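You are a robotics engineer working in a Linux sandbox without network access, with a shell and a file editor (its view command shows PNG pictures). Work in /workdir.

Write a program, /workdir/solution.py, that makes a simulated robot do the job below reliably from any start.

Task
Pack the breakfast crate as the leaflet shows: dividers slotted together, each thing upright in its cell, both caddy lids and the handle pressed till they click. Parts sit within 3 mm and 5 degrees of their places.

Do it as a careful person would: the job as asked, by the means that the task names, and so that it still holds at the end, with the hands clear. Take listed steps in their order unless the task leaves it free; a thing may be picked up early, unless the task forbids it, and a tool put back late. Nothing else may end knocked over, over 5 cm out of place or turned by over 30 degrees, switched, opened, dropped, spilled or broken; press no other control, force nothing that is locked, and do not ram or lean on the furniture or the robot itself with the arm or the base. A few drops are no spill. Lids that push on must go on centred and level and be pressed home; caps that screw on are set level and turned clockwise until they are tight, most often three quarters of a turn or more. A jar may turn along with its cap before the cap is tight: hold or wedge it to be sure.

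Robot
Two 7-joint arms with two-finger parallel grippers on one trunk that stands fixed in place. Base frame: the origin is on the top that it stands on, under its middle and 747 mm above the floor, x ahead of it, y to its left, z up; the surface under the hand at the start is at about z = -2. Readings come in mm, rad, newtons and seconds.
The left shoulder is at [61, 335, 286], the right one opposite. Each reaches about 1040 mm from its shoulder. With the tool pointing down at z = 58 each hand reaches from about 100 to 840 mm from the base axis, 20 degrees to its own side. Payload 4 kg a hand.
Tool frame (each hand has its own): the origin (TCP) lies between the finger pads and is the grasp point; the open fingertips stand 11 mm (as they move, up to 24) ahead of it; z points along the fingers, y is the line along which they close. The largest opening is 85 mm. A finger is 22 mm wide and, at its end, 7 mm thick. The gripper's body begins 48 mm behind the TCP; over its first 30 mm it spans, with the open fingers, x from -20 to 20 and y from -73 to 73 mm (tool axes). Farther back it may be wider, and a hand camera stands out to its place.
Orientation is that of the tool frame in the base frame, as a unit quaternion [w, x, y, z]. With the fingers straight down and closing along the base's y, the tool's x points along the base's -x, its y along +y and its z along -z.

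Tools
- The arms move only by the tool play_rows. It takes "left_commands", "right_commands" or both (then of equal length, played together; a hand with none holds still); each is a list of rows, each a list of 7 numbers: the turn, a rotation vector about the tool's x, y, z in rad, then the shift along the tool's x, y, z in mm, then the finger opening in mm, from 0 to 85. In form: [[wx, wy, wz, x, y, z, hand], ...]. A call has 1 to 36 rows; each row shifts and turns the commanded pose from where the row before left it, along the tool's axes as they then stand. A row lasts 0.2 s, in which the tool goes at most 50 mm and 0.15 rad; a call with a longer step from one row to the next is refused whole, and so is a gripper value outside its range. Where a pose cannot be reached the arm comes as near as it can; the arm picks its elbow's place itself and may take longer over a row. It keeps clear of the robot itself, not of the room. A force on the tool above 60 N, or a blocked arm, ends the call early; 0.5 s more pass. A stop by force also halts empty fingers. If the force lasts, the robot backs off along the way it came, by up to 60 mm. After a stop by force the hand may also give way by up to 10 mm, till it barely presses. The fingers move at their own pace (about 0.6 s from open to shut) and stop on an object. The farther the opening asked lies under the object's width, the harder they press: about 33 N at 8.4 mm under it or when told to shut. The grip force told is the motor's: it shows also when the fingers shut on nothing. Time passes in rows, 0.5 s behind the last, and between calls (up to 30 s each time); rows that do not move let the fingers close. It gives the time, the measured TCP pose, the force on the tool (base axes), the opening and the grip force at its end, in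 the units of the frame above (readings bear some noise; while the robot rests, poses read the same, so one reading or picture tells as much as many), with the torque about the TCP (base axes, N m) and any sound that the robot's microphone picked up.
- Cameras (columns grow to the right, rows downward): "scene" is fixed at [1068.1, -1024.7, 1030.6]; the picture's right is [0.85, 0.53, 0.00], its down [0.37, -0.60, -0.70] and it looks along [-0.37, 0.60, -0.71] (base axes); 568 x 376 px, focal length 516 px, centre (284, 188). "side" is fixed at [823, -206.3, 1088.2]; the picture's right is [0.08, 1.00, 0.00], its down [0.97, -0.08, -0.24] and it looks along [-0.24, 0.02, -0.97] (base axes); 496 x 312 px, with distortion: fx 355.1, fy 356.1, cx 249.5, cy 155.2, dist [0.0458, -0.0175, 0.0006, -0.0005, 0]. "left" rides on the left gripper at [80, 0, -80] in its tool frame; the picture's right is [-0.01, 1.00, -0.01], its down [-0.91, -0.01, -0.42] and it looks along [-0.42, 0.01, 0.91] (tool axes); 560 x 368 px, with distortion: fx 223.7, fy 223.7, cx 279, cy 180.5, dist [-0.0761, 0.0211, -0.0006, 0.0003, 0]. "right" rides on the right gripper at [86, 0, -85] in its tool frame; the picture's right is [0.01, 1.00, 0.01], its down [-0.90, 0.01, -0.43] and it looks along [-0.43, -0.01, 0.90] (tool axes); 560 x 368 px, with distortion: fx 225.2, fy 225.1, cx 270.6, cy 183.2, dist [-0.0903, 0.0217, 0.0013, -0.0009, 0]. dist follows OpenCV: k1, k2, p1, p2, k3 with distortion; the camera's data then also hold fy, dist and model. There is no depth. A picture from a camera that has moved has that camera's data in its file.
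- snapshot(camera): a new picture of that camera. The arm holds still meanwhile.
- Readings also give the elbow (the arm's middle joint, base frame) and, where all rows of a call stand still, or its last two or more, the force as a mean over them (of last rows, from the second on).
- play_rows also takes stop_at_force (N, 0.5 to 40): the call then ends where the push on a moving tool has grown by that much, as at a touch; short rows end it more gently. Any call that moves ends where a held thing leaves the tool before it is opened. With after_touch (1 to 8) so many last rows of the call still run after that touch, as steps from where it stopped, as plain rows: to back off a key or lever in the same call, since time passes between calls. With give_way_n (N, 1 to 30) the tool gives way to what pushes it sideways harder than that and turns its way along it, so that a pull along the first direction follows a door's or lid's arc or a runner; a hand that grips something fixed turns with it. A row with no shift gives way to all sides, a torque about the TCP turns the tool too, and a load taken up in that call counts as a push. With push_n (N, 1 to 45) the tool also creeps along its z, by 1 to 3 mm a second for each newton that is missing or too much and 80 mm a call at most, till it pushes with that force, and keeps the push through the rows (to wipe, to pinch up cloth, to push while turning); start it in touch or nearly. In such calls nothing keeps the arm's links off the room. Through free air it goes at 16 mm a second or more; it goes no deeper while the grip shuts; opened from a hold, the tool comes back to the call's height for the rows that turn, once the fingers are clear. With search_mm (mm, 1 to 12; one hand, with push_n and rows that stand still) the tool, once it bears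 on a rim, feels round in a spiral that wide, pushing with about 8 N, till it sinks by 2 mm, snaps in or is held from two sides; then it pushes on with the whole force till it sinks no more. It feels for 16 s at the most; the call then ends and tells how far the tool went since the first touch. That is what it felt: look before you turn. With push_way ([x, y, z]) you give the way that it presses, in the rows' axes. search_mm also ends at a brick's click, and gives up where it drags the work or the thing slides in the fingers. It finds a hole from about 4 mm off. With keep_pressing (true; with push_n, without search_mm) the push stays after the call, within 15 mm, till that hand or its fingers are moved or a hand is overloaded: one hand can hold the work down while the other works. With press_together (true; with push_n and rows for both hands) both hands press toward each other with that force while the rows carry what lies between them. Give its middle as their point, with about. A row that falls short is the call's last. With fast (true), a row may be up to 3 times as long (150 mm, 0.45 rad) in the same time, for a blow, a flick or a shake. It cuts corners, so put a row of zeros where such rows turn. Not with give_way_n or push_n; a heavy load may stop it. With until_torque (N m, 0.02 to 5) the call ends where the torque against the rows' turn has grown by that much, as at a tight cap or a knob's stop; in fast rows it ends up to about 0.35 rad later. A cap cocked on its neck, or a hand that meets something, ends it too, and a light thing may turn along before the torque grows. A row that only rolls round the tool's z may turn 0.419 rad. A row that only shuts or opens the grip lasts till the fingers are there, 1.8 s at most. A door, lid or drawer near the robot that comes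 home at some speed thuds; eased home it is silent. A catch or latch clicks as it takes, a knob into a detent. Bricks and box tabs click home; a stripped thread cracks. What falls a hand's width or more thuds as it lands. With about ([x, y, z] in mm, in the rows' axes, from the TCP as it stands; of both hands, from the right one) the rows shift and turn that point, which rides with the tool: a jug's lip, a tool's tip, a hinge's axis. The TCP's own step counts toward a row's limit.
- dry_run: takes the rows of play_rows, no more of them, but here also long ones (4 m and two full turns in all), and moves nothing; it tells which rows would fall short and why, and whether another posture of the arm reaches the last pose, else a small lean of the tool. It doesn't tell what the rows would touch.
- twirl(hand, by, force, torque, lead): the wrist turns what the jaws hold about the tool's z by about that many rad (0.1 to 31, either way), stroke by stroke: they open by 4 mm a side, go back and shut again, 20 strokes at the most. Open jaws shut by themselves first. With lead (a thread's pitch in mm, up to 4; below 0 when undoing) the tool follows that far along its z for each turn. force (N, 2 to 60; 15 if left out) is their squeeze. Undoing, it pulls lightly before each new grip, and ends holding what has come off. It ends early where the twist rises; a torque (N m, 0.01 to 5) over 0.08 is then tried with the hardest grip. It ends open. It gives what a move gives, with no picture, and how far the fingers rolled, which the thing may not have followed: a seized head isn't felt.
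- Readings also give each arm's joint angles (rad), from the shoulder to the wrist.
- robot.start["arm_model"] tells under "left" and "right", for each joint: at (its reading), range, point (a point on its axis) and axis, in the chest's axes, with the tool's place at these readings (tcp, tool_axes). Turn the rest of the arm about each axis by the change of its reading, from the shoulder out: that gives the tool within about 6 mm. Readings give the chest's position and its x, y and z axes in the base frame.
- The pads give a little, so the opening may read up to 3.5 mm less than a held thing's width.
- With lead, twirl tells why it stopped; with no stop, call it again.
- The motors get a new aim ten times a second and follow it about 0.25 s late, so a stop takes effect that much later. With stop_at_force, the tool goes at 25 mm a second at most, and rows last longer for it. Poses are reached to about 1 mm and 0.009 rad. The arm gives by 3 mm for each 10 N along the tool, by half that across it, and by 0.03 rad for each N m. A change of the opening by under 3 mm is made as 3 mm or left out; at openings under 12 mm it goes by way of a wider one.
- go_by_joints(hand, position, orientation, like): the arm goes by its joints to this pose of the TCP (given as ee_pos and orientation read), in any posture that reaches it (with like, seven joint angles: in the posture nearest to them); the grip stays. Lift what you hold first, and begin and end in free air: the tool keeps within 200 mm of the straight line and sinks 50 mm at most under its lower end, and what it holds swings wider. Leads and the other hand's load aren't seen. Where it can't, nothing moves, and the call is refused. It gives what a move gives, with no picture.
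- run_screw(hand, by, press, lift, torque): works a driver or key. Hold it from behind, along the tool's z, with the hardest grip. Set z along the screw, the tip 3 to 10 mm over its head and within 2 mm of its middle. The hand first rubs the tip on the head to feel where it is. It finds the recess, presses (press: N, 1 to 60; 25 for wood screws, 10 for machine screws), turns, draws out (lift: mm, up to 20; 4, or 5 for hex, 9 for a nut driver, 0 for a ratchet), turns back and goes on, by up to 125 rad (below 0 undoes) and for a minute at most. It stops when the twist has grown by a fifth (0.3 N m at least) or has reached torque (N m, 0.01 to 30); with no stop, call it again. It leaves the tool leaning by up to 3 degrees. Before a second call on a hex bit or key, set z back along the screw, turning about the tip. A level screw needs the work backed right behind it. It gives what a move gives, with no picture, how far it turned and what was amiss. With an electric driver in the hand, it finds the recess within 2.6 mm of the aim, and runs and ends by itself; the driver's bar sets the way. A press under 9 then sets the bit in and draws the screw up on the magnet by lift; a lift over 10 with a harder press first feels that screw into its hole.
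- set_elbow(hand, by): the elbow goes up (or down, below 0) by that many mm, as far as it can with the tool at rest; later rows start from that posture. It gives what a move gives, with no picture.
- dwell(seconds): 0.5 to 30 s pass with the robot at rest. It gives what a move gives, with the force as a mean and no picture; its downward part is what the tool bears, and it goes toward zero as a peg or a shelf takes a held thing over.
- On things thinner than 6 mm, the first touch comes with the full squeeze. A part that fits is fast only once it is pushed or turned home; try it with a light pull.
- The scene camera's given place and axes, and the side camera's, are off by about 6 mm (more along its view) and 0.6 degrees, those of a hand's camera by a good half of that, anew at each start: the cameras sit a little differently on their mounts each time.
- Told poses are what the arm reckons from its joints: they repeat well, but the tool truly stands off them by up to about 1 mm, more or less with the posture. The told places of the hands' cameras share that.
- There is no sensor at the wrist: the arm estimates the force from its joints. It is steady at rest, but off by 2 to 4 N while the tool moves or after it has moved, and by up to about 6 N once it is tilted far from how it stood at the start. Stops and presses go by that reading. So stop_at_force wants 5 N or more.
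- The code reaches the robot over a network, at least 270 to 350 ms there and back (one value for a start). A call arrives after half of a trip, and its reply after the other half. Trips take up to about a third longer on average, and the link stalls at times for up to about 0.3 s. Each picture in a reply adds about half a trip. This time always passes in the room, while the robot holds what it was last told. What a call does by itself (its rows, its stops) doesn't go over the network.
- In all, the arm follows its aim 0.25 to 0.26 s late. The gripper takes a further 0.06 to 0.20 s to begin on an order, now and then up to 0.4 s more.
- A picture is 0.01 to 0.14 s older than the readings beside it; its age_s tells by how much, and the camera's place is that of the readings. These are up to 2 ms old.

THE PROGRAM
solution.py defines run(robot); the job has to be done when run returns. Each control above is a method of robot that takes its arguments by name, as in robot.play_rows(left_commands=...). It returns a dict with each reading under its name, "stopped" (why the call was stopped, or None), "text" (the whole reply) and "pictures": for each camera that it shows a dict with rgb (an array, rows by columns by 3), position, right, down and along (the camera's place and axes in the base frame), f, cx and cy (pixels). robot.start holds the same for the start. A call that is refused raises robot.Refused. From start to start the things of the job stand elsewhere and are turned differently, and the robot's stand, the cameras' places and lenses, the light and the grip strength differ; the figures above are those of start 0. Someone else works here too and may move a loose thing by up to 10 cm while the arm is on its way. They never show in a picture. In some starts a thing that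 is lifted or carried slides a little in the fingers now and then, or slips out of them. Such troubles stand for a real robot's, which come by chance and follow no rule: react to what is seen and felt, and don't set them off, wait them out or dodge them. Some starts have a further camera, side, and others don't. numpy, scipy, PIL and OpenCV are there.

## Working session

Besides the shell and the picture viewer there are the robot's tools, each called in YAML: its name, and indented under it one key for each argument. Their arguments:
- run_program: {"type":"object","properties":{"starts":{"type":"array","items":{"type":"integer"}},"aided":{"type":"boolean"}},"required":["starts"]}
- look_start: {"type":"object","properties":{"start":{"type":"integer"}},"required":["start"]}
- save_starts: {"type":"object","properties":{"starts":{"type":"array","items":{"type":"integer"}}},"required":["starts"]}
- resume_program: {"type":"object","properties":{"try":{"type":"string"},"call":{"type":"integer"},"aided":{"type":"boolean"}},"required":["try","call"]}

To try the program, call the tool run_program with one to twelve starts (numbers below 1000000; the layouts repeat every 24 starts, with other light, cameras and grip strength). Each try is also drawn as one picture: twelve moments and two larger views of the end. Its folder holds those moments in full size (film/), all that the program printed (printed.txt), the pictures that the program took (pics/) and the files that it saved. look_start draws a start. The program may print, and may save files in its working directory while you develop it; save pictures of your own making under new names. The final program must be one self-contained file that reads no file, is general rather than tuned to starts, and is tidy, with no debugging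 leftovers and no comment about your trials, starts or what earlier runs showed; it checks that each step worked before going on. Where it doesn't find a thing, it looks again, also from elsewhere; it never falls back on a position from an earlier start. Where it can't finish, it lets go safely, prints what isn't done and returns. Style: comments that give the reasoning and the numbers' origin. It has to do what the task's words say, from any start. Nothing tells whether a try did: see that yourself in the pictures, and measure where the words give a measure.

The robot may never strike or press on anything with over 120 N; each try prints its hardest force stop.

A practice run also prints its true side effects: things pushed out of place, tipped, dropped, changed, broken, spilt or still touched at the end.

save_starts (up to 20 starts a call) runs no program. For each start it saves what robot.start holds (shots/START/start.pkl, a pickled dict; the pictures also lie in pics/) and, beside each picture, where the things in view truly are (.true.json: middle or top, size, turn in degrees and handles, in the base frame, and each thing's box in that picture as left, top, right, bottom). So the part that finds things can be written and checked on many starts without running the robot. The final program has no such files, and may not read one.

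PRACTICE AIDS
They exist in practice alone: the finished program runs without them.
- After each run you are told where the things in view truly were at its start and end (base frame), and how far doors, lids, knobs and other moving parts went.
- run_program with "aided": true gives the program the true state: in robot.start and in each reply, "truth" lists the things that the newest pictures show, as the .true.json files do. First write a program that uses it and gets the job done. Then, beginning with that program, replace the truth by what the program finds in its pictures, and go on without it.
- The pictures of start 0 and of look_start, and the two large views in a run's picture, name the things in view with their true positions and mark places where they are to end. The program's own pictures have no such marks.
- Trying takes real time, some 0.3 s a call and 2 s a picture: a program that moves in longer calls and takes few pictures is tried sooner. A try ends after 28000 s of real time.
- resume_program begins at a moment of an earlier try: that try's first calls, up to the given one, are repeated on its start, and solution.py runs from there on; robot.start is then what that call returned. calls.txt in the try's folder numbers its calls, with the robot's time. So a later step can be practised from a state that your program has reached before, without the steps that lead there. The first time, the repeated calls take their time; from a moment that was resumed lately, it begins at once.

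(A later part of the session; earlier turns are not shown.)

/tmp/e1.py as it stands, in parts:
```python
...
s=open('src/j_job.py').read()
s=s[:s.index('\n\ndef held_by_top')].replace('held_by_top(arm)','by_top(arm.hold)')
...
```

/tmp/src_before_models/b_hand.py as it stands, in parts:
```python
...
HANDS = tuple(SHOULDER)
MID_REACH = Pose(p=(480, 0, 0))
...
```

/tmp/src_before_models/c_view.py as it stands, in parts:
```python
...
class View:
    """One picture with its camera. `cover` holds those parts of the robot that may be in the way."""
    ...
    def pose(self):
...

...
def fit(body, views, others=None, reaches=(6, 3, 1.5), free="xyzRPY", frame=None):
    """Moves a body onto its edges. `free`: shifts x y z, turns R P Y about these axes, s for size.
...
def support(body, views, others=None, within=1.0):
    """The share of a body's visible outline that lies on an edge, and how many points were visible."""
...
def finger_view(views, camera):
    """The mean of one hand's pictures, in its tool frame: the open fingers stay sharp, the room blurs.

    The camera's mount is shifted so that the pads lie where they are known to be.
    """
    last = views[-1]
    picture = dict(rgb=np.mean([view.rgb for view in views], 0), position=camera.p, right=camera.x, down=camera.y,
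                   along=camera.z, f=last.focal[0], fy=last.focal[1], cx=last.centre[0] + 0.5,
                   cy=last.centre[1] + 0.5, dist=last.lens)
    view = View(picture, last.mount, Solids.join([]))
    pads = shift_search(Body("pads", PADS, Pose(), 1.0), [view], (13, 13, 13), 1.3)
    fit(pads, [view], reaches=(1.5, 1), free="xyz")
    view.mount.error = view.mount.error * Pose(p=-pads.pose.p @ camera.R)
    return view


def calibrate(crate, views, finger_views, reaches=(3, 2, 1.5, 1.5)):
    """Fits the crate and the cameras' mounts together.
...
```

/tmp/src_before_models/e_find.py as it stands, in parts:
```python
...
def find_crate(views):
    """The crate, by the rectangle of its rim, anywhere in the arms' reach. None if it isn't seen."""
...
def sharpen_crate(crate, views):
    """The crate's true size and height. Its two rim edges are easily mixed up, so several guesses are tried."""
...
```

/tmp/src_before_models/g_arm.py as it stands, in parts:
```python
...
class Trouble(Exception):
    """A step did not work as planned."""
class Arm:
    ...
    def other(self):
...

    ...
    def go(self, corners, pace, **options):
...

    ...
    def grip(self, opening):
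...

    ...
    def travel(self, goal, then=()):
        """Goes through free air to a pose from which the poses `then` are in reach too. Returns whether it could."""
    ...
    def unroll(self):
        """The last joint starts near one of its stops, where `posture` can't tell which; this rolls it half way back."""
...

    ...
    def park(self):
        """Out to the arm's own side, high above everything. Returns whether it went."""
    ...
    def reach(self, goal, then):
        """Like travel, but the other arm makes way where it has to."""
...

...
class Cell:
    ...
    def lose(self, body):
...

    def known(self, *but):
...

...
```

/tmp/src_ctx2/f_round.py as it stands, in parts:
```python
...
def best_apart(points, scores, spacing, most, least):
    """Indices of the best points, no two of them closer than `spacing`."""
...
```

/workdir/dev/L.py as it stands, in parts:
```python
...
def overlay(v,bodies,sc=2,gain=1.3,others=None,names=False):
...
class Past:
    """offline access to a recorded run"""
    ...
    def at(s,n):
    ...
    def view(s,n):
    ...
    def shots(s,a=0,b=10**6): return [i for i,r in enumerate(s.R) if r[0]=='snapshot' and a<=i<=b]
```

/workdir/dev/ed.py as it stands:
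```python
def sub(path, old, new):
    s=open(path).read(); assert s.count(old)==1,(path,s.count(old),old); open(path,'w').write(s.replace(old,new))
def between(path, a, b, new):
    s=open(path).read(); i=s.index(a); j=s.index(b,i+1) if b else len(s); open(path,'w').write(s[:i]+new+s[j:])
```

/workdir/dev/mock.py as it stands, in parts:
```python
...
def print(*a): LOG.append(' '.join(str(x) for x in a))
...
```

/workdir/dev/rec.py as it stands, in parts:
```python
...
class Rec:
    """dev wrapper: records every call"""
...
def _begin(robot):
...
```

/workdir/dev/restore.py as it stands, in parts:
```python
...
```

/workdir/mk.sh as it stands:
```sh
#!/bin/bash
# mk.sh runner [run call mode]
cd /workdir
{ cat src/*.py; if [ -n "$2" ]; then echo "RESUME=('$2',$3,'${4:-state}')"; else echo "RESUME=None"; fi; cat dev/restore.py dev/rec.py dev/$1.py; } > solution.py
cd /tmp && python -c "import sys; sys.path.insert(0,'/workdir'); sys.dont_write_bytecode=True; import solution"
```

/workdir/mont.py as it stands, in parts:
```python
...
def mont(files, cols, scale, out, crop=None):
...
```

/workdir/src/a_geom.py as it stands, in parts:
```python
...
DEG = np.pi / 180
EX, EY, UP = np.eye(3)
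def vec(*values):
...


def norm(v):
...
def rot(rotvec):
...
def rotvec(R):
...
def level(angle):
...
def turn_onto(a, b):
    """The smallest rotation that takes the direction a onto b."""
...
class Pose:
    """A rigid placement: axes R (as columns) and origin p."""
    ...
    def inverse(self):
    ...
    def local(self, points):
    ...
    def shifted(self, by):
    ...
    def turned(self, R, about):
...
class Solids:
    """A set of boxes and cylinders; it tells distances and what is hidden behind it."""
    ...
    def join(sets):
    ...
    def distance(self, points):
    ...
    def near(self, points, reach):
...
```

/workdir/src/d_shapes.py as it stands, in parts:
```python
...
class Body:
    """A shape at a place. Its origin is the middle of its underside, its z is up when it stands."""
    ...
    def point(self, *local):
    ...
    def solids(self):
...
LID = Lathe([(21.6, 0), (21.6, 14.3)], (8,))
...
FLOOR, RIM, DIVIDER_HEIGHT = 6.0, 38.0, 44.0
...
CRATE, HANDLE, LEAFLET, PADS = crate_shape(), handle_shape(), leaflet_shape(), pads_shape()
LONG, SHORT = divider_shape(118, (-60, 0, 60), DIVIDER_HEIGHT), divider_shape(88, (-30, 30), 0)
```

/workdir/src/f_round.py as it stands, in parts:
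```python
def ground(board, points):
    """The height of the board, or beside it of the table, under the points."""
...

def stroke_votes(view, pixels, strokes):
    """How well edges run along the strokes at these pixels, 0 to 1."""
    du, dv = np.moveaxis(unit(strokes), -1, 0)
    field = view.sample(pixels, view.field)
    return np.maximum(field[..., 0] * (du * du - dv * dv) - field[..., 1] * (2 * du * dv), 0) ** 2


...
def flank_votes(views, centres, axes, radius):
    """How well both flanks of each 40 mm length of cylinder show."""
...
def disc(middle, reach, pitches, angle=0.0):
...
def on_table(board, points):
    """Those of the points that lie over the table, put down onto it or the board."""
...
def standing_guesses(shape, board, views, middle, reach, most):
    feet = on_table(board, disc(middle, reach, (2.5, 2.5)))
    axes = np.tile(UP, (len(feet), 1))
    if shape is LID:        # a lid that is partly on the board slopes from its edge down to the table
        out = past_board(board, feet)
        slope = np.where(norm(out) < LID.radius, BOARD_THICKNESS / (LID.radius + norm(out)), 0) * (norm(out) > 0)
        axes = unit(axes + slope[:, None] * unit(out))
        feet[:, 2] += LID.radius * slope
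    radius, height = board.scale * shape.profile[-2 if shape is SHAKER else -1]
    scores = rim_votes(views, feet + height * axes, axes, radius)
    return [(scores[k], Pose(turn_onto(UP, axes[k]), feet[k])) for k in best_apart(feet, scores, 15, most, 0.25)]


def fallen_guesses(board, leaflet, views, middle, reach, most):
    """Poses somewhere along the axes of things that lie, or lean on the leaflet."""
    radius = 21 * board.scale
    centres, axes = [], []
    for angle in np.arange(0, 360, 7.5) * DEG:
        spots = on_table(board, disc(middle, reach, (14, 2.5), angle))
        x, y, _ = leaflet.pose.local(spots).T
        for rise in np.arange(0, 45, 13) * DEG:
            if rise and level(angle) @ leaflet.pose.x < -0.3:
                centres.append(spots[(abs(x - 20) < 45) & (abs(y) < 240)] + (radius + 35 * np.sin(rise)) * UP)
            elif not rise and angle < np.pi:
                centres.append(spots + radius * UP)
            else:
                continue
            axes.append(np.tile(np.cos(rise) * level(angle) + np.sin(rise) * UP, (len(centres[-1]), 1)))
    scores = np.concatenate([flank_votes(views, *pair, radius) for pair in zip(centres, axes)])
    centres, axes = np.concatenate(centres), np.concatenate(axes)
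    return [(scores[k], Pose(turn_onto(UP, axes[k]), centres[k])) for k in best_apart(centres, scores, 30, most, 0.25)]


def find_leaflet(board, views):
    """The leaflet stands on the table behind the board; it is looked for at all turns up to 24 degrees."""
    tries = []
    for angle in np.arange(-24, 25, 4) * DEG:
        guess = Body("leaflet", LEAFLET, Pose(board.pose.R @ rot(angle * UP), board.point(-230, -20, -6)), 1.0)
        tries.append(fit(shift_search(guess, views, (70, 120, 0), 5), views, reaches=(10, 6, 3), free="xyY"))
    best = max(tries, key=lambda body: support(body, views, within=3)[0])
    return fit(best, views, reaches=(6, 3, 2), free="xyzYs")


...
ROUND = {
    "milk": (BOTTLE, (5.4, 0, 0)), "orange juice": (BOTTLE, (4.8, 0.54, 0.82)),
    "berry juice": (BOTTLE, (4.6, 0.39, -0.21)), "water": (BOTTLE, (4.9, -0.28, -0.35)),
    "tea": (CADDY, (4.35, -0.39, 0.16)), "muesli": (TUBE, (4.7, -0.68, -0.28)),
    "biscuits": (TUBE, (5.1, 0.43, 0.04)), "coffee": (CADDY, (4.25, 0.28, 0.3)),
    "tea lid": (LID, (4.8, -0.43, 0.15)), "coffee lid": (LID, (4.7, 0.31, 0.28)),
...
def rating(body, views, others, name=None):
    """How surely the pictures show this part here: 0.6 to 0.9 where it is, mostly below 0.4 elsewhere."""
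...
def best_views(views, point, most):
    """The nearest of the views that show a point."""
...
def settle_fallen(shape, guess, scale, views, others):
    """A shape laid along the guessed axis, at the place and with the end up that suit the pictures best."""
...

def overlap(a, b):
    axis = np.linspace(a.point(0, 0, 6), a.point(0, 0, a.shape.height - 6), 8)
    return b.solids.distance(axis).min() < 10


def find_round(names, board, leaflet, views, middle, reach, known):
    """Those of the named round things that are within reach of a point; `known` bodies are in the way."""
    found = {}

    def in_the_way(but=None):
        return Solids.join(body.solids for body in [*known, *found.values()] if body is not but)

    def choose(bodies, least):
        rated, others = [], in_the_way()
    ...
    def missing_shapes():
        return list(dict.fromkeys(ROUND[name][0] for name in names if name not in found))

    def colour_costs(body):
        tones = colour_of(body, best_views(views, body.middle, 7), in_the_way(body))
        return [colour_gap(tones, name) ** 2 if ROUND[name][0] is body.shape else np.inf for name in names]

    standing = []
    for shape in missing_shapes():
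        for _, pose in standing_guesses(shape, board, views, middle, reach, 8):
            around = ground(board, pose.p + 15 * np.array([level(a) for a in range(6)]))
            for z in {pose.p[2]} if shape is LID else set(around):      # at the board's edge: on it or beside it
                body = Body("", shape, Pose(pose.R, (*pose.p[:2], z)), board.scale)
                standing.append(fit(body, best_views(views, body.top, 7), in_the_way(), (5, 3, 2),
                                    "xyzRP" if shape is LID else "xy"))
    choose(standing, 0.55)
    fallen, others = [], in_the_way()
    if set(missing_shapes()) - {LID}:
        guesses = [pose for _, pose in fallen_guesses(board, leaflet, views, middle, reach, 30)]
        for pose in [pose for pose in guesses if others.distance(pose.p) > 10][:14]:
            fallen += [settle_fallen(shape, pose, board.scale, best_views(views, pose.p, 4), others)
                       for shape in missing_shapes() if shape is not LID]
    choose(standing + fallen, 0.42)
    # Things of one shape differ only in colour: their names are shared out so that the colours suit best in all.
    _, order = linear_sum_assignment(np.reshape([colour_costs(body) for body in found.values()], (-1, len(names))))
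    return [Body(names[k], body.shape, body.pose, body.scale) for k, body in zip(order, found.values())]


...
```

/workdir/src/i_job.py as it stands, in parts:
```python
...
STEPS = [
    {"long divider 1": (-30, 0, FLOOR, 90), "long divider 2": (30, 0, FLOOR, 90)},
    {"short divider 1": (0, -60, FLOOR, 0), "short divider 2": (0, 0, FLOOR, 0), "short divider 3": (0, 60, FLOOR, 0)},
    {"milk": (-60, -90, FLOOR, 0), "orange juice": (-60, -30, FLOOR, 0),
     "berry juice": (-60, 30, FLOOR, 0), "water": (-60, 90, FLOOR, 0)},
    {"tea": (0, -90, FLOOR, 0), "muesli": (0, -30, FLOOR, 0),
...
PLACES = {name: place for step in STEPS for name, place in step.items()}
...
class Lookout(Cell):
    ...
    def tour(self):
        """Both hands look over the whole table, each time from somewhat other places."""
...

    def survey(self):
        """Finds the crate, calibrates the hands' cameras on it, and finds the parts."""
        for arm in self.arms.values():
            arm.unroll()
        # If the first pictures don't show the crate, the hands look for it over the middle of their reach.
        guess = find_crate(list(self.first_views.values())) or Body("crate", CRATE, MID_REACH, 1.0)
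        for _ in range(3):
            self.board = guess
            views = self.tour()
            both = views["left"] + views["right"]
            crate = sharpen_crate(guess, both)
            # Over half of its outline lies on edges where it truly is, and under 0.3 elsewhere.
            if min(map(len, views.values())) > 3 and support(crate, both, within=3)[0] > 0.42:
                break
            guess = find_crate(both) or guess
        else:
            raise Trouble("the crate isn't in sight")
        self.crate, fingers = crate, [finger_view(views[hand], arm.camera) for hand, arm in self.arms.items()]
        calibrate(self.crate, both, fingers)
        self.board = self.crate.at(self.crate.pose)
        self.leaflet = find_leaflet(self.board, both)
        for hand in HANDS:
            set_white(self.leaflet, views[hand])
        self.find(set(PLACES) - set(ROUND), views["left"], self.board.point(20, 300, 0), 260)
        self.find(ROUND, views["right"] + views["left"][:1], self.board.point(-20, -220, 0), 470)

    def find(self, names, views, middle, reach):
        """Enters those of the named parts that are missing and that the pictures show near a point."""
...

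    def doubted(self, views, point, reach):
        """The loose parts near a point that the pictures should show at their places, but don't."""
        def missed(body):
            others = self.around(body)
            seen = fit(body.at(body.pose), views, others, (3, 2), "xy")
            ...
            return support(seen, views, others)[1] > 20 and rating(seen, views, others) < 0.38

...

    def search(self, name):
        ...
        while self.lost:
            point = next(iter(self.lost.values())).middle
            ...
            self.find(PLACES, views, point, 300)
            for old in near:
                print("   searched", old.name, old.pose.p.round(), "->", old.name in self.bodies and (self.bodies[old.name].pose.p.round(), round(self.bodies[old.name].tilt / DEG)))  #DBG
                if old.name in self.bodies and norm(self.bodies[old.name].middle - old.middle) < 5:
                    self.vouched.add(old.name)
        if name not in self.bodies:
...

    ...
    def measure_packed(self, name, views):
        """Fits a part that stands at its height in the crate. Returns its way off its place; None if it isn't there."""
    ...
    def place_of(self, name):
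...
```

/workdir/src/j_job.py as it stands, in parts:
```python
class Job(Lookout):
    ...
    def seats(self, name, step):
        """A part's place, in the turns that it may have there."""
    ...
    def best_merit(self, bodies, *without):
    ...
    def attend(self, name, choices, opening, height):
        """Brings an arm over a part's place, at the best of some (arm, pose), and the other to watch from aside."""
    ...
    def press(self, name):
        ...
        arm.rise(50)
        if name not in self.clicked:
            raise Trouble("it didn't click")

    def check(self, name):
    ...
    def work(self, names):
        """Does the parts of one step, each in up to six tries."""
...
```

```bash
cd /workdir/dev && cat > t61.py <<'E'
from L import *
run=sys.argv[1]
P=Past(run); n=min([k for k,s in P.S.items() if s['leaflet']]); j=P.job
V=[P.view(k) for k in P.shots(0,n)][-18:]; views={h:[v for v in V if v.name==h] for h in HANDS}
def show(t,c): print(t,c.pose.p.round(1),round(c.scale,3),[round(support(c,views[h])[0],2) for h in HANDS],*[np.r_[j.mounts[h].error.p,rotvec(j.mounts[h].error.R)/DEG].round(1) for h in HANDS])
g=find_crate(list(j.first_views.values())); show('guess',g)
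c=sharpen_crate(g,V); show('sharp',c)
F=[finger_view(views[h],j.arms[h].camera) for h in HANDS]; show('fing',c)
pads=Body('pads',PADS,Pose(),1.0)
print([support(pads,[f],None,.3) for f in F])
mont([overlay(f,[pads],2) for f in F],1,1,'/workdir/v/a.png')
c2=sharpen_crate(g,V); show('sharp2',c2)
calibrate(c,V,F); show('cal',c)
c=sharpen_crate(c,V); show('sharp',c)
calibrate(c,V,F); show('cal',c)
E
OMP_NUM_THREADS=1 python t61.py 019_start128; OMP_NUM_THREADS=1 python t61.py 019_start129
```

```text
guess [529.6  44.2  -2.7] 1.0 [np.float64(0.16), np.float64(0.21)] [0. 0. 0. 0. 0. 0.] [0. 0. 0. 0. 0. 0.]
sharp [527.4  44.6  -2.3] 0.965 [np.float64(0.53), np.float64(0.47)] [0. 0. 0. 0. 0. 0.] [0. 0. 0. 0. 0. 0.]
fing [527.4  44.6  -2.3] 0.965 [np.float64(0.33), np.float64(0.3)] [ 1.2 -1.  -4.5  0.   0.   0. ] [ 2.2 -1.6  1.2  0.   0.   0. ]
[(np.float64(0.9436208993949787), 228), (np.float64(0.9254132804988212), 228)]
sharp2 [530.   41.3   0.5] 0.965 [np.float64(0.8), np.float64(0.67)] [ 1.2 -1.  -4.5  0.   0.   0. ] [ 2.2 -1.6  1.2  0.   0.   0. ]
cal [530.4  41.1  -0.3] 0.966 [np.float64(0.87), np.float64(0.82)] [ 0.9 -0.9 -4.8  0.1  0.1  0.1] [ 2.1 -1.3  0.8  0.3 -0.  -0.1]
sharp [530.4  41.1  -0.3] 0.966 [np.float64(0.87), np.float64(0.82)] [ 0.9 -0.9 -4.8  0.1  0.1  0.1] [ 2.1 -1.3  0.8  0.3 -0.  -0.1]
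cal [530.4  41.1  -0.3] 0.966 [np.float64(0.87), np.float64(0.82)] [ 0.9 -0.9 -4.8  0.1  0.1  0.1] [ 2.1 -1.3  0.8  0.3 -0.  -0.1]
guess [466.9 -17.2  -2.3] 1.0 [np.float64(0.19), np.float64(0.28)] [0. 0. 0. 0. 0. 0.] [0. 0. 0. 0. 0. 0.]
sharp [471.8 -17.2 -11.4] 1.033 [np.float64(0.5), np.float64(0.37)] [0. 0. 0. 0. 0. 0.] [0. 0. 0. 0. 0. 0.]
fing [471.8 -17.2 -11.4] 1.033 [np.float64(0.26), np.float64(0.33)] [0.1 6.6 0.5 0.  0.  0. ] [  2.3   0.7 -10.2   0.    0.    0. ]
[(np.float64(0.9261323173218521), 228), (np.float64(0.9375200770122019), 228)]
sharp2 [471.9 -15.    1.9] 0.996 [np.float64(0.84), np.float64(0.7)] [0.1 6.6 0.5 0.  0.  0. ] [  2.3   0.7 -10.2   0.    0.    0. ]
cal [471.9 -15.   -6.6] 1.026 [np.float64(0.6), np.float64(0.44)] [-0.1  7.2  0.4  0.5  0.1  0. ] [  2.2   0.5 -10.   -0.1  -0.1  -0.3]
sharp [471.6 -14.9   2.5] 0.997 [np.float64(0.45), np.float64(0.76)] [-0.1  7.2  0.4  0.5  0.1  0. ] [  2.2   0.5 -10.   -0.1  -0.1  -0.3]
cal [471.7 -14.8   2.3] 0.995 [np.float64(0.9), np.float64(0.83)] [ 0.5  6.4  0.6 -0.  -0.   0.3] [ 2.3  0.5 -9.7  0.1 -0.2 -0.2]
```

View /workdir/v/a.png

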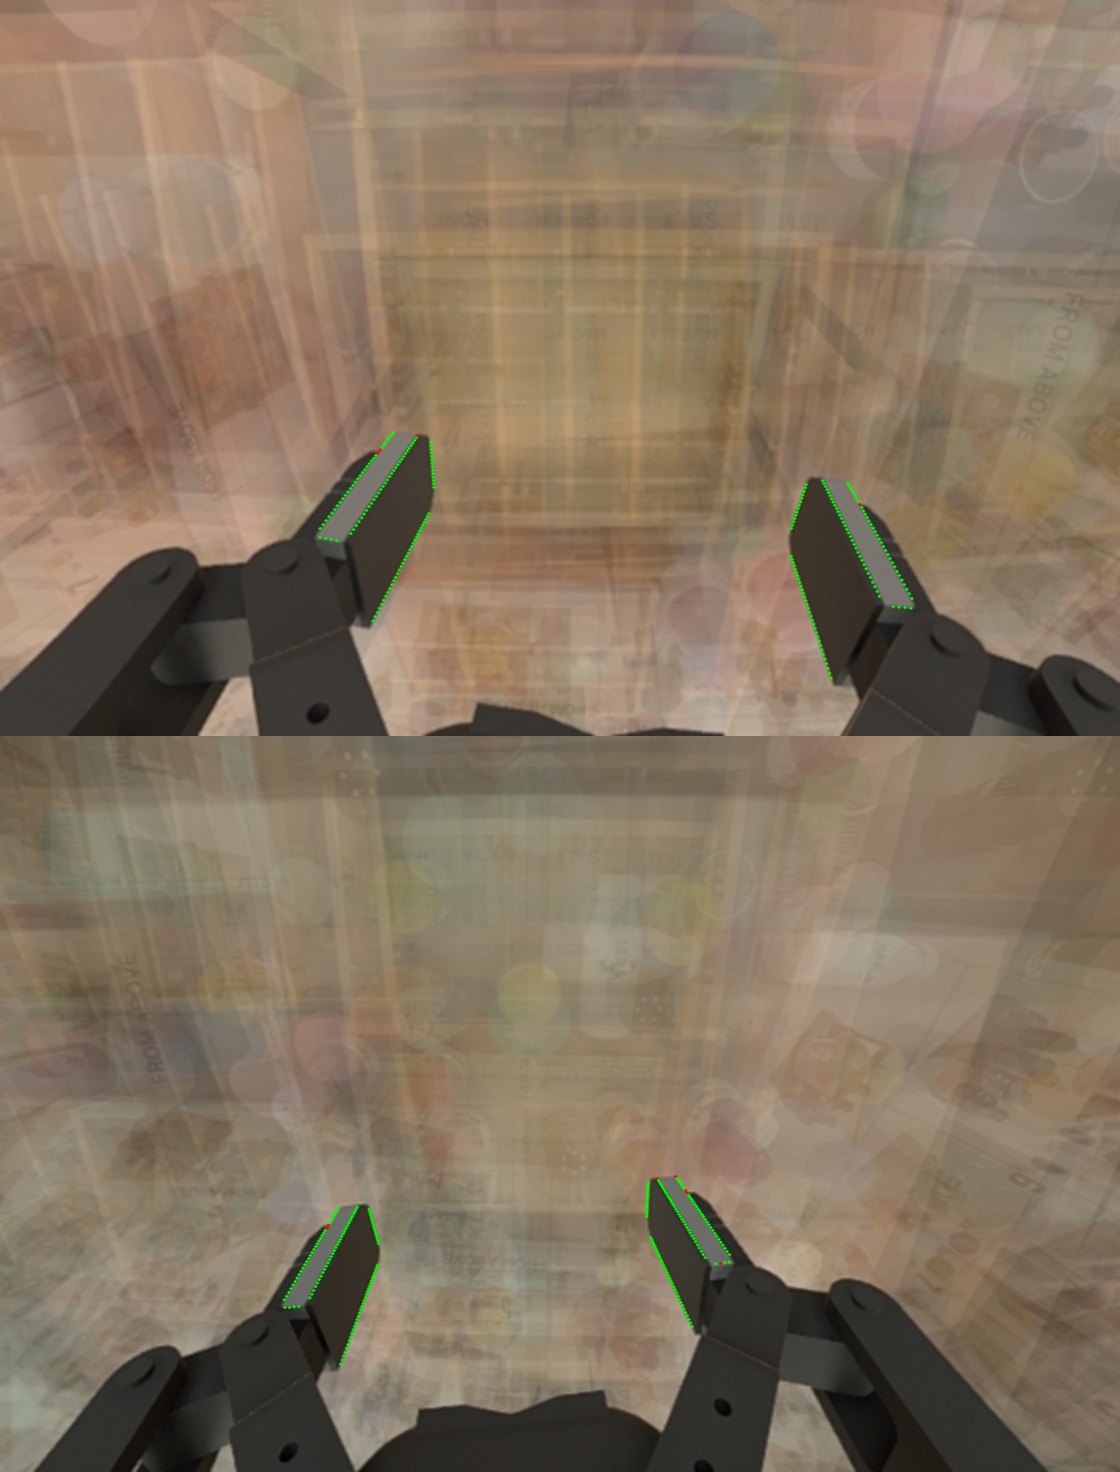

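```bash
cd /workdir && PYTHONPATH=dev python - <<'E'
from ed import *
between('src/i_job.py','    def survey(self):','        self.leaflet = find_leaflet','''    def gauge(self, crate, views):
        """Calibrates the hands' cameras on a crate that is roughly known. Returns it measured; None if it isn't there."""
        if min(map(len, views.values())) < 4:
            return None
        both = views["left"] + views["right"]
        fingers = [finger_view(views[hand], arm.camera) for hand, arm in self.arms.items()]
        for _ in range(2):
            crate = sharpen_crate(crate, both)
            calibrate(crate, both, fingers)
        # Over 0.75 of its outline lies on edges where it truly is, and about 0.5 where its rim's edges are mixed up.
        return crate if support(crate, both)[0] > 0.62 else None

    def survey(self):
        """Finds the crate, the leaflet and the parts."""
        for arm in self.arms.values():
            arm.unroll()
        # If the first pictures don't show the crate, the hands look for it over the middle of their reach.
        self.board = find_crate(list(self.first_views.values())) or Body("crate", CRATE, MID_REACH, 1.0)
        for _ in range(3):
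            views = self.tour()
            both = views["left"] + views["right"]
            self.crate = self.gauge(self.board, views)
            if self.crate:
                break
            self.board = find_crate(both) or self.board
        else:
            raise Trouble("the crate isn't in sight")
        self.board = self.crate.at(self.crate.pose)
''')
sub('src/c_view.py','''    view = View(picture, last.mount, Solids.join([]))
''','''    view = View(picture, last.mount, Solids.join([]))
    view.mount.error = Pose()
''')
sub('src/c_view.py','view.mount.error = view.mount.error * Pose(p=-pads.pose.p @ camera.R)','view.mount.error = Pose(p=-pads.pose.p @ camera.R)')
E
cd dev && cat > t62.py <<'E'
from L import *
for run in sorted(os.path.basename(p) for g in sys.argv[1:] for p in glob.glob('/workdir/runs/'+g)):
    try: P=Past(run)
    except Exception: continue
    n=min([k for k,s in P.S.items() if s['leaflet']] or [0])
    if not n or len(P.shots(0,n))<12: continue
    j=P.job; V=[P.view(k) for k in P.shots(0,n)][-18:]; views={h:[v for v in V if v.name==h] for h in HANDS}
    t=time.time(); c=j.gauge(find_crate(list(j.first_views.values())),views); o=P.S[n]['crate']
    print(run,c and ((c.pose.p-o[3]).round(1),round(float(c.scale-o[4]),3),[round(float(support(c,views[h])[0]),2) for h in HANDS]),round(time.time()-t),flush=True)
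E
(OMP_NUM_THREADS=1 timeout 570 python t62.py '01[2-6]*' > /tmp/a.txt 2>&1 &  OMP_NUM_THREADS=1 timeout 570 python t62.py '01[7-9]*' > /tmp/b.txt 2>&1; wait); cat /tmp/a.txt /tmp/b.txt | sed 's/array//'
```

```text
012_start33 (([-0.,  0.,  0.]), -0.0, [0.85, 0.89]) 3
012_start35 (([-0., -0., -0.]), 0.0, [0.91, 0.87]) 4
013_start100 (([-0.,  0., -0.]), 0.0, [0.81, 0.77]) 4
013_start101 (([-0.,  0., -0.]), 0.0, [0.88, 0.88]) 3
013_start102 (([ 0., -0.,  0.]), -0.0, [0.87, 0.86]) 3
013_start103 (([ 0., -0., -0.]), 0.0, [0.87, 0.9]) 4
013_start96 (([ 0., -0., -0.]), 0.0, [0.88, 0.86]) 4
013_start97 (([-0.,  0.,  0.]), -0.0, [0.91, 0.9]) 4
013_start98 (([ 0., -0.,  0.]), 0.0, [0.88, 0.87]) 4
013_start99 (([-0.,  0.,  0.]), -0.0, [0.91, 0.91]) 4
014_start103 (([-0., -0.,  0.]), 0.0, [0.87, 0.9]) 4
014_start104 (([ 0., -0., -0.]), 0.0, [0.93, 0.87]) 4
014_start105 (([-0.,  0., -0.]), 0.0, [0.9, 0.84]) 4
014_start106 (([ 0., -0.,  0.]), -0.0, [0.89, 0.93]) 4
014_start107 (([-0., -0.,  0.]), -0.0, [0.93, 0.86]) 4
014_start108 (([0., 0., 0.]), 0.0, [0.85, 0.84]) 4
014_start109 (([ 0., -0., -0.]), 0.0, [0.91, 0.88]) 4
014_start110 (([0., 0., 0.]), -0.0, [0.92, 0.87]) 4
015_start103 (([0., 0., 0.]), 0.0, [0.87, 0.9]) 4
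015_start104 (([ 0., -0., -0.]), -0.0, [0.92, 0.86]) 4
015_start109 (([0., 0., 0.]), -0.0, [0.92, 0.88]) 5
015_start96 (([ 0.,  0., -0.]), -0.0, [0.89, 0.86]) 6
015_start98 (([-0., -0.,  0.]), -0.0, [0.89, 0.86]) 6
015_start99 (([-0.,  0., -0.]), 0.0, [0.9, 0.9]) 5
016_start104 (([-0.,  0.,  0.]), -0.0, [0.92, 0.87]) 5
016_start106 (([ 0.,  0., -0.]), 0.0, [0.9, 0.94]) 5
016_start109 (([ 0., -0.,  0.]), -0.0, [0.91, 0.88]) 5
016_start96 (([ 0., -0., -0.]), 0.0, [0.88, 0.85]) 6
016_start97 (([-0., -0., -0.]), 0.0, [0.91, 0.9]) 6
016_start99 (([ 0.,  0., -0.]), -0.0, [0.89, 0.89]) 5
017_start111 (([ 0., -0.,  0.]), -0.0, [0.9, 0.85]) 4
017_start112 (([-0.,  0.,  0.]), -0.0, [0.89, 0.88]) 4
017_start113 (([-0., -0., -0.]), 0.0, [0.84, 0.82]) 4
017_start114 (([ 0.,  0., -0.]), 0.0, [0.9, 0.9]) 4
017_start116 (([ 0., -0., -0.]), 0.0, [0.88, 0.8]) 4
017_start117 (([-0., -0., -0.]), 0.0, [0.9, 0.87]) 4
017_start118 (([ 0., -0.,  0.]), -0.0, [0.91, 0.83]) 4
017_start119 (([ 0., -0.,  0.]), -0.0, [0.87, 0.88]) 4
018_start115 (([ 0., -0.,  0.]), 0.0, [0.88, 0.89]) 4
018_start120 (([-0.,  0.,  0.]), -0.0, [0.89, 0.87]) 4
018_start121 (([ 0., -0.,  0.]), 0.0, [0.87, 0.81]) 4
018_start122 (([0., 0., 0.]), 0.0, [0.9, 0.9]) 4
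018_start123 (([-0.,  0.,  0.]), -0.0, [0.9, 0.91]) 4
018_start124 (([ 0.,  0., -0.]), -0.0, [0.89, 0.89]) 4
018_start125 (([ 0., -0.,  0.]), 0.0, [0.88, 0.82]) 4
018_start126 (([ 0.,  0., -0.]), -0.0, [0.85, 0.84]) 4
019_start127 (([-0., -0., -0.]), -0.0, [0.89, 0.9]) 5
019_start128 (([ 0., -0.,  0.]), -0.0, [0.87, 0.82]) 5
019_start129 (([-0.2,  0.2,  8.8]), -0.031, [0.9, 0.83]) 4
019_start130 (([-0.,  0., -0.]), 0.0, [0.81, 0.8]) 5
019_start131 (([-0., -0.,  0.]), -0.0, [0.93, 0.88]) 5
019_start132 (([0., 0., 0.]), 0.0, [0.91, 0.89]) 4
019_start133 (([-0. ,  0. ,  0.1]), 0.0, [0.88, 0.91]) 6
019_start134 (([-0.,  0., -0.]), 0.0, [0.9, 0.87]) 5
```

```bash
cd /workdir && PYTHONPATH=dev python - <<'E'
from ed import *
sub('src/f_round.py','def find_leaflet(','''def crate_guesses(board, views, others, most):
    """Poses somewhere along the axes of things that have dropped into or onto the crate, at any slant."""
    centres = board.pose(np.random.default_rng(0).uniform((-100, -130, 45), (100, 130, 140), (80000, 3)))
    centres = centres[abs(others.near(board.middle, 200).distance(centres) - 30) < 12]       # it rests on something
    axes = [np.cos(rise) * level(angle) + np.sin(rise) * UP for rise in np.arange(0, 91, 10) * DEG
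            for angle in np.arange(0, 360, 10 / np.cos(rise)) * DEG]
    scores = np.array([flank_votes(views, centres, np.tile(axis, (len(centres), 1)), 21 * board.scale) for axis in axes])
    return [Pose(turn_onto(UP, axes[scores[:, k].argmax()]), centres[k])
            for k in best_apart(centres, scores.max(0), 15, most, 0.25)]


def find_leaflet(''')
sub('src/f_round.py','[(scores[k], Pose(turn_onto(UP, axes[k]), feet[k])) for','[Pose(turn_onto(UP, axes[k]), feet[k]) for')
sub('src/f_round.py','[(scores[k], Pose(turn_onto(UP, axes[k]), centres[k])) for','[Pose(turn_onto(UP, axes[k]), centres[k]) for')
sub('src/f_round.py','for _, pose in standing_guesses','for pose in standing_guesses')
between('src/f_round.py','def overlap(','def find_round','''def overlap(a, b):
    """Whether b reaches into the core of the round thing a: half as wide, and 6 mm short of either end."""
    core = np.clip(a.shape.cloud * (0.5, 0.5, 1), (-99, -99, 6), a.shape.height - 6)
    return b.solids.distance(a.pose(core * a.scale)).min() < 0


''')
between('src/f_round.py','    fallen, others = [], in_the_way()\n','    # Things of one shape differ','''    if set(missing_shapes()) - {LID}:
        choose(standing + settled(fallen_guesses(board, leaflet, views, middle, reach, 30)), 0.42)
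    if set(missing_shapes()) - {LID} and norm((board.pose.p - middle)[:2]) < reach:
        choose(settled(crate_guesses(board, best_views(views, board.top, 4), in_the_way(), 14)), 0.45)
''')
sub('src/f_round.py','''    def colour_costs(body):
''','''    def settled(guesses):
        others = in_the_way()
        return [settle_fallen(shape, pose, board.scale, best_views(views, pose.p, 4), others)
                for pose in [pose for pose in guesses if others.distance(pose.p) > 10][:14]
                for shape in missing_shapes() if shape is not LID]

    def colour_costs(body):
''')
E
cat dev/run2.py; cat dev/restore.py; cd dev; OMP_NUM_THREADS=1 python see.py 019_start128 - 1 2 327-341
```

```text
def run(robot):
    """dev only: drops bars on purpose during the first lift, to practise the recovery"""
    robot=Rec(robot)
    try:
        job=_begin(robot)
        rng=np.random.default_rng(int(job.crate.pose.p[0]*100))
        todo={('long divider %d'%rng.integers(1,3)),('short divider %d'%rng.integers(1,4)),'handle'}
        old=job.fetch
        def fetch(name,insist):
            arm=old(name,insist)
            if name in todo:
                todo.remove(name); b=arm.load; big=rng.random()<.3
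                roll=rng.choice([-1,1])*rng.uniform(8,15 if name=='handle' else 25); yaw=rng.uniform(-6,6)*(1+2*big)
                arm.go([arm.pose.turned(rot(yaw*DEG*UP)@rot(roll*DEG*b.pose.x),arm.pose.p).shifted(vec(*rng.uniform(-8,8,2)*(1+3*big),10*big))],10,stop_at_force=12)
                print('DROP',b.name,round(roll),round(yaw)); arm.load=None; arm.grip(60); arm.go([backed(arm.pose,40)],15); job.lose(b); raise Trouble('dropped on purpose')
            return arm
        job.fetch=fetch
        job.work(STEPS[0]); job.work(STEPS[1]); job.done|=set(ROUND); job.work(STEPS[-1])
        _print('undone',[n for n in PLACES if n not in job.done][:4])
    except Exception: print(_tb.format_exc()); _print('error')
def states(run):
    import pickle,glob
    f=open(glob.glob(f'/workdir/runs/{run}/state.pkl')[-1],'rb'); out={}
    while True:
        try: n,s=pickle.load(f); out[n]=s
        except Exception: return out
def restore(job,s):
    B=lambda t: t and Body(t[0],globals()[t[1]],Pose(t[2],t[3]),t[4])
    job.crate,job.leaflet=B(s['crate']),B(s['leaflet']); job.bodies={n:B(t) for n,t in s['bodies'].items()}; job.done=set(s['done'])
    job.board=B(s.get('board') or s['crate']); job.lost={n:B(t) for n,t in s.get('lost',{}).items()}; job.tours=1
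    for k,v in s.get('sets',{}).items(): setattr(job,k,set(v))
    for h,(R,p,w) in s['mounts'].items():
        if h in job.mounts: job.mounts[h].error=Pose(R,p); job.mounts[h].white=w
    for h,(o,l) in s['arms'].items():
        job.arms[h].opening=o; job.arms[h].load=None
        if l: job.arms[h].take_up(job.bodies[l])
```

View /workdir/v/a.png

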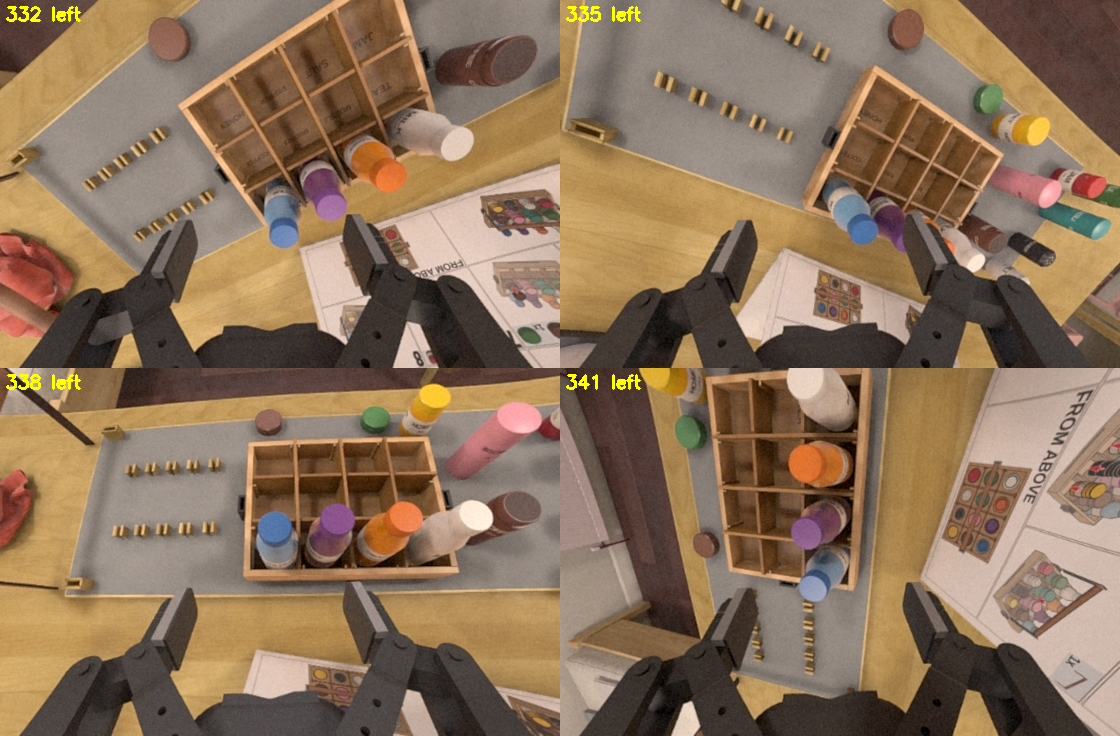

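```bash
cd /workdir && PYTHONPATH=dev python - <<'E'
from ed import *
sub('src/f_round.py','''def stroke_votes(''','''def over_crate(board, points):
    return (np.abs(board.pose.local(points)[..., :2]) < vec(96, 126) * board.scale).all(-1)


def stroke_votes(''')
sub('src/f_round.py','''    feet = on_table(board, disc(middle, reach, (2.5, 2.5)))
''','''    feet = on_table(board, disc(middle, reach, (2.5, 2.5)))
    inside = over_crate(board, feet)        # what has dropped there stands in a cell or on the dividers
    feet = np.vstack([feet[~inside], *(feet[inside] + (FLOOR + z) * board.scale * UP for z in (0, DIVIDER_HEIGHT))])
''')
between('src/f_round.py','''            around = ground(board''','''    choose(standing, 0.55)''','''            askew = shape is LID or over_crate(board, pose.p)
            around = ground(board, pose.p + 15 * np.array([level(a) for a in range(6)]))
            for z in {pose.p[2]} if askew else set(around):     # at the board's edge: on it or beside it
                body = Body("", shape, Pose(pose.R, (*pose.p[:2], z)), board.scale)
                standing.append(fit(body, best_views(views, body.top, 7), in_the_way(), (5, 3, 2), "xy" + "zRP" * askew))
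''')
sub('src/f_round.py','"xy" + "zRP" * askew))','\n                                    "xyzRP" if askew else "xy"))')
sub('src/f_round.py','(5, 3, 2), \n','(5, 3, 2),\n')
sub('src/i_job.py','''            for old in near:
                print("   searched"''','''            for old in near:
                if old.name not in self.bodies and norm((old.middle - self.place_of(old.name).p)[:2]) < 20:
                    self.find_in_place(old, views)
                print("   searched"''')
sub('src/i_job.py','''    def doubted(''','''    def find_in_place(self, body, views):
        """Enters a lost part as packed if it has dropped right into its place."""
        self.bodies[body.name], body.pose = body, self.place_of(body.name)
        if self.measure_packed(body.name, views) is None:
            del self.bodies[body.name]
        else:
            self.packed.add(body.name)

    def doubted(''')
sub('src/j_job.py','''        if name not in self.clicked:
            raise Trouble("it didn't click")''','''        if name not in self.clicked:
            self.packed.discard(name)       # so that it is taken off and set on afresh
            raise Trouble("it didn't click")''')
E
cat > dev/run3.py <<'E'
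def run(robot):
    """dev only: lets parts go over the crate on purpose, to practise the recovery"""
    robot=Rec(robot)
    try:
        job=_begin(robot)
        rng=np.random.default_rng(int(job.crate.pose.p[0]*100)+SEED)
        todo={n for n in DROPS if rng.random()<SHARE}
        old=job.put
        def put(arm):
            b=arm.load
            if b.name in todo:
                todo.remove(b.name)
                entry = {LID: 12, HANDLE: 28, LONG: 33}.get(b.shape, 45)
                _, pose = job.attend(b.name, [(arm, seat * arm.hold.inverse()) for seat in job.seats(b.name, 10)], max(arm.width+10,16), entry + 20)
                how='above'
                if rng.random()<ASIDE:
                    arm.other.park()
                    for _ in range(5):
                        d=job.crate.point(rng.uniform(-60,85),rng.uniform(-115,115),rng.uniform(110,140))-b.pose.p
                        if b.name not in ROUND: d[:2]*=.4
                        if arm.travel(arm.pose.shifted(d)): how='aside'; break
                else: arm.go([arm.pose.turned(rot(rng.normal(0,3)*DEG*arm.pose.y),arm.pose.p).shifted(vec(*rng.normal(0,1.5,2),-10))],10,stop_at_force=12)
                print('DROP',b.name,how,job.crate.pose.local(b.pose.p).round()); arm.load=None; arm.grip(arm.width+14); job.lose(b); raise Trouble('dropped on purpose')
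            return old(arm)
        job.put=put
        for step in STEPS:
            for n in step:
                if n not in job.done:
                    job.work([n])
                    if n not in job.done: _print('undone',n); return
            if not todo: break
    except Exception: print(_tb.format_exc()); _print('error')
SEED,SHARE,ASIDE,DROPS=0,1,.75,list(ROUND)
E
grep -n "^[0-9]* milk " runs/019_start13[0-4]/log.txt; cd dev; cat > t63.py <<'E'
# replays a search: t63.py run a-b
from L import *
P=Past(sys.argv[1]); a,b=map(int,sys.argv[2].split('-')); j=P.at(a); V=[P.view(k) for k in P.shots(a,b)]
miss=[n for n in PLACES if n not in j.bodies]; t=time.time()
j.find(PLACES,V,next(iter(j.lost.values())).middle,300)
print(miss,round(time.time()-t),'s')
B=[j.bodies[n] for n in miss if n in j.bodies]
for b in B: print(b.name,j.crate.pose.local(b.pose.p).round(1),round(b.tilt/DEG),round(rating(b,V,j.around(b)),2),'merit',j.best_merit([b]))
mont([overlay(v,B,1,1.3,lambda b:j.around(b)) for v in V],2,1,'/workdir/v/a.png')
E
OMP_NUM_THREADS=1 python t63.py 019_start128 328-341
```

```text
runs/019_start130/log.txt:63:202 milk 340.6
runs/019_start131/log.txt:63:193 milk 321.6
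runs/019_start132/log.txt:81:246 milk 395.3
runs/019_start133/log.txt:71:202 milk 339.4
runs/019_start134/log.txt:62:194 milk 321.1
['water'] 0 s
water [-64.8  80.    5.3] 0 0.87 merit -0.04775794443946109
```

```bash
cd /workdir && sed -n 190,196p runs/019_start131/calls.txt | cut -c1-120; ./mk.sh run3 019_start131 193 state
```

```text
190 319.9 s play_rows
191 321.6 s play_rows
192 321.9 s snapshot
193 322.4 s snapshot
194 323.4 s dry_run
195 327.4 s play_rows
196 327.8 s snapshot
```

resume_program:
  try: "runs/019_start131"
  call: 193

```text
start 131: the program ran to its end; ended at 674 s after 204 calls; force stops 0; side effects: bc orange on the floor; picture: runs/020_start131/film.png
truly, at the start (base frame, mm): long divider middle [551.0, 271.0, 26.0], turned -4.0 degrees; long divider middle [557.0, 318.0, 26.0], turned -2.0 degrees; short divider middle [551.0, 181.0, 26.0], turned -2.0 degrees; short divider middle [553.0, 215.0, 26.0], turned -2.0 degrees; short divider middle [554.0, 250.0, 26.0], turned -2.0 degrees; milk bottle middle [380.0, -435.0, 52.0], turned 173.0 degrees; orange juice bottle middle [484.0, -264.0, 60.0], turned -76.0 degrees; berry juice bottle middle [406.0, -263.0, 60.0], turned -67.0 degrees; water bottle middle [650.0, -233.0, 60.0], turned -106.0 degrees; tea caddy middle [588.0, -193.0, 42.0], turned 55.0 degrees; muesli tube middle [658.0, -115.0, 49.0], turned 38.0 degrees; biscuit tube middle [404.0, -208.0, 49.0], turned 178.0 degrees; coffee caddy middle [431.0, -317.0, 42.0], turned -82.0 degrees; jam jar middle [619.0, -440.0, 28.0], turned 33.0 degrees; salt shaker middle [478.0, -176.0, 40.0], turned -154.0 degrees; pepper shaker middle [671.0, -365.0, 40.0], turned -93.0 degrees
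truly, at the end (base frame, mm): long divider middle [484.0, 1.0, 32.0], turned -92.0 degrees; long divider middle [543.0, -1.0, 32.0], turned -92.0 degrees; short divider middle [516.0, 60.0, 32.0], turned -2.0 degrees; short divider middle [511.0, -59.0, 32.0], turned -3.0 degrees; short divider middle [514.0, 1.0, 32.0], turned -3.0 degrees; milk bottle middle [451.0, -86.0, 66.0], turned 84.0 degrees; orange juice bottle middle [871.0, 127.0, -722.0], turned 92.0 degrees; berry juice bottle middle [406.0, -263.0, 60.0], turned -67.0 degrees; water bottle middle [650.0, -233.0, 60.0], turned -106.0 degrees; tea caddy middle [588.0, -194.0, 42.0], turned 55.0 degrees; muesli tube middle [658.0, -115.0, 49.0], turned 38.0 degrees; biscuit tube middle [404.0, -208.0, 49.0], turned 178.0 degrees; coffee caddy middle [431.0, -317.0, 42.0], turned -82.0 degrees; jam jar middle [619.0, -440.0, 28.0], turned 33.0 degrees; salt shaker middle [478.0, -176.0, 40.0], turned -154.0 degrees; pepper shaker middle [671.0, -366.0, 40.0], turned -93.0 degrees
undone orange juice
```

```bash
cd /workdir && grep -E "DROP|searched|:" runs/020_start131/log.txt | grep -v "#" | cut -c1-160; PYTHONPATH=dev python - <<'E'
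from ed import *
sub('dev/run3.py',"_print('undone',n); return","_print('undone',n)")
sub('dev/run3.py',"        job.put=put\n","        job.put=put\n        def tour(): raise Trouble('not in sight')\n        job.tour=tour\n")
sub('dev/run3.py',"rng.uniform(-60,85),rng.uniform(-115,115)","rng.uniform(-60,60),rng.uniform(-90,90)")
sub('dev/run3.py',"DROPS=0,","DROPS=1,")
E
./mk.sh run3 019_start131 193 state
```

```text
206 DROP milk above [-60. -89.  60.]
207 milk: dropped on purpose
222    searched milk [450. -85.  64.] -> (array([449., -85.,  10.]), 0)
261 DROP orange juice aside [ 33.  86. 120.]
262 orange juice: dropped on purpose
278    searched orange juice [549.  85. 125.] -> False
337 orange juice: it isn't in sight
397 orange juice: it isn't in sight
```

resume_program:
  try: "runs/019_start131"
  call: 193

```text
start 131: the program ran to its end; ended at 2224 s after 984 calls; force stops 0; side effects: bc salt on the floor; picture: runs/021_start131/film.png
truly, at the start (base frame, mm): long divider middle [551.0, 271.0, 26.0], turned -4.0 degrees; long divider middle [557.0, 318.0, 26.0], turned -2.0 degrees; short divider middle [551.0, 181.0, 26.0], turned -2.0 degrees; short divider middle [553.0, 215.0, 26.0], turned -2.0 degrees; short divider middle [554.0, 250.0, 26.0], turned -2.0 degrees; milk bottle middle [380.0, -435.0, 52.0], turned 173.0 degrees; orange juice bottle middle [484.0, -264.0, 60.0], turned -76.0 degrees; berry juice bottle middle [406.0, -263.0, 60.0], turned -67.0 degrees; water bottle middle [650.0, -233.0, 60.0], turned -106.0 degrees; tea caddy middle [588.0, -193.0, 42.0], turned 55.0 degrees; muesli tube middle [658.0, -115.0, 49.0], turned 38.0 degrees; biscuit tube middle [404.0, -208.0, 49.0], turned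 178.0 degrees; coffee caddy middle [431.0, -317.0, 42.0], turned -82.0 degrees; jam jar middle [619.0, -440.0, 28.0], turned 33.0 degrees; salt shaker middle [478.0, -176.0, 40.0], turned -154.0 degrees; pepper shaker middle [671.0, -365.0, 40.0], turned -93.0 degrees
truly, at the end (base frame, mm): long divider middle [495.0, 15.0, 32.0], turned -89.0 degrees; long divider middle [553.0, 16.0, 32.0], turned -89.0 degrees; short divider middle [523.0, 75.0, 32.0], turned 1.0 degrees; short divider middle [525.0, -44.0, 32.0], turned 1.0 degrees; short divider middle [524.0, 16.0, 32.0], turned 1.0 degrees; milk bottle middle [463.0, -75.0, 66.0], turned -144.0 degrees; orange juice bottle middle [459.0, -16.0, 66.0], turned -54.0 degrees; berry juice bottle middle [463.0, 44.0, 66.0], turned 90.0 degrees; water bottle middle [462.0, 106.0, 66.0], turned 127.0 degrees; tea caddy middle [524.0, -74.0, 48.0], turned -95.0 degrees; muesli tube middle [523.0, -16.0, 55.0], turned 56.0 degrees; biscuit tube middle [524.0, 45.0, 55.0], turned 45.0 degrees; coffee caddy middle [594.0, -8.0, 52.0], turned -88.0 degrees; jam jar middle [580.0, -79.0, 42.0], turned -87.0 degrees; salt shaker middle [766.0, -57.0, -723.0], turned 71.0 degrees; pepper shaker middle [461.0, 241.0, 40.0], turned -128.0 degrees
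undone coffee
undone tea lid
undone coffee lid
undone salt
undone pepper
undone handle
```

```bash
cd /workdir; grep -E "DROP|searched|:" runs/021_start131/log.txt | grep -v -E "#|on purpose" | sed 's/array//' | cut -c1-140 | uniq | head -90
```

```text
209 DROP milk aside [  7.   4. 109.]
226    searched milk [521.   5. 113.] -> (([521.,   3.,  51.]), 65)
281 DROP orange juice aside [ 12. -16. 109.]
295    searched orange juice [525. -15. 114.] -> (([521., -19.,  20.]), 32)
351 DROP berry juice aside [ 59.  18. 115.]
366    searched berry juice [573.  16. 119.] -> (([575.,  -1.,  53.]), 68)
423 DROP water aside [ 23. -71. 121.]
437    searched water [532. -71. 125.] -> (([532., -71.,  54.]), 0)
476 DROP tea aside [ 33.  -6. 109.]
490    searched tea [546.  -6. 113.] -> (([527., -16.,  51.]), 65)
544 DROP muesli above [ -4. -28.  61.]
560    searched muesli [508. -26.  66.] -> (([509., -27.,  10.]), 0)
603 DROP biscuits aside [ -6. -60. 135.]
617    searched biscuits [505. -59. 140.] -> (([ 344., -114.,   21.]), 86)
681 DROP coffee aside [ 41. -48. 111.]
695    searched coffee [553. -49. 116.] -> False
695 coffee: not in sight
713 DROP tea lid aside [ 10. -22. 136.]
728    searched tea lid [523. -22. 141.] -> False
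728 tea lid: not in sight
742 DROP jam above [ 58. -87.  60.]
758    searched jam [568. -89.  65.] -> (([567., -91.,  10.]), 1)
795 DROP salt aside [  8.  24. 106.]
812    searched salt [522.  24. 111.] -> (([521.,  39., 101.]), 0)
812    searched coffee [569. -49.  42.] -> (([571., -57.,  49.]), 63)
836 salt: it has turned in the fingers
842 salt: it has turned in the fingers
866 salt: it has turned in the fingers
873 salt: it has turned in the fingers
922 salt: it isn't seen in its place
936    searched salt [585. -12.  11.] -> (([424., -40.,  92.]), 25)
936    searched coffee [571. -57.  49.] -> (([570., -21.,  24.]), 42)
950 DROP pepper above [60. 29. 59.]
967    searched pepper [583.  47.  64.] -> (([586.,  46.,  24.]), 20)
967    searched tea lid [576.  45.  10.] -> False
967    searched salt [424. -40.  92.] -> (([379., 148.,  -4.]), 0)
1007 pepper: it doesn't go in
1034 pepper: it doesn't go in
1061 pepper: it doesn't go in
1088 pepper: it doesn't go in
1115 pepper: it doesn't go in
1137 DROP honey aside [-36.  65. 114.]
1152    searched honey [487.  81. 119.] -> (([518.,  95.,  18.]), 26)
1152    searched salt [379. 148.  -4.] -> False
```

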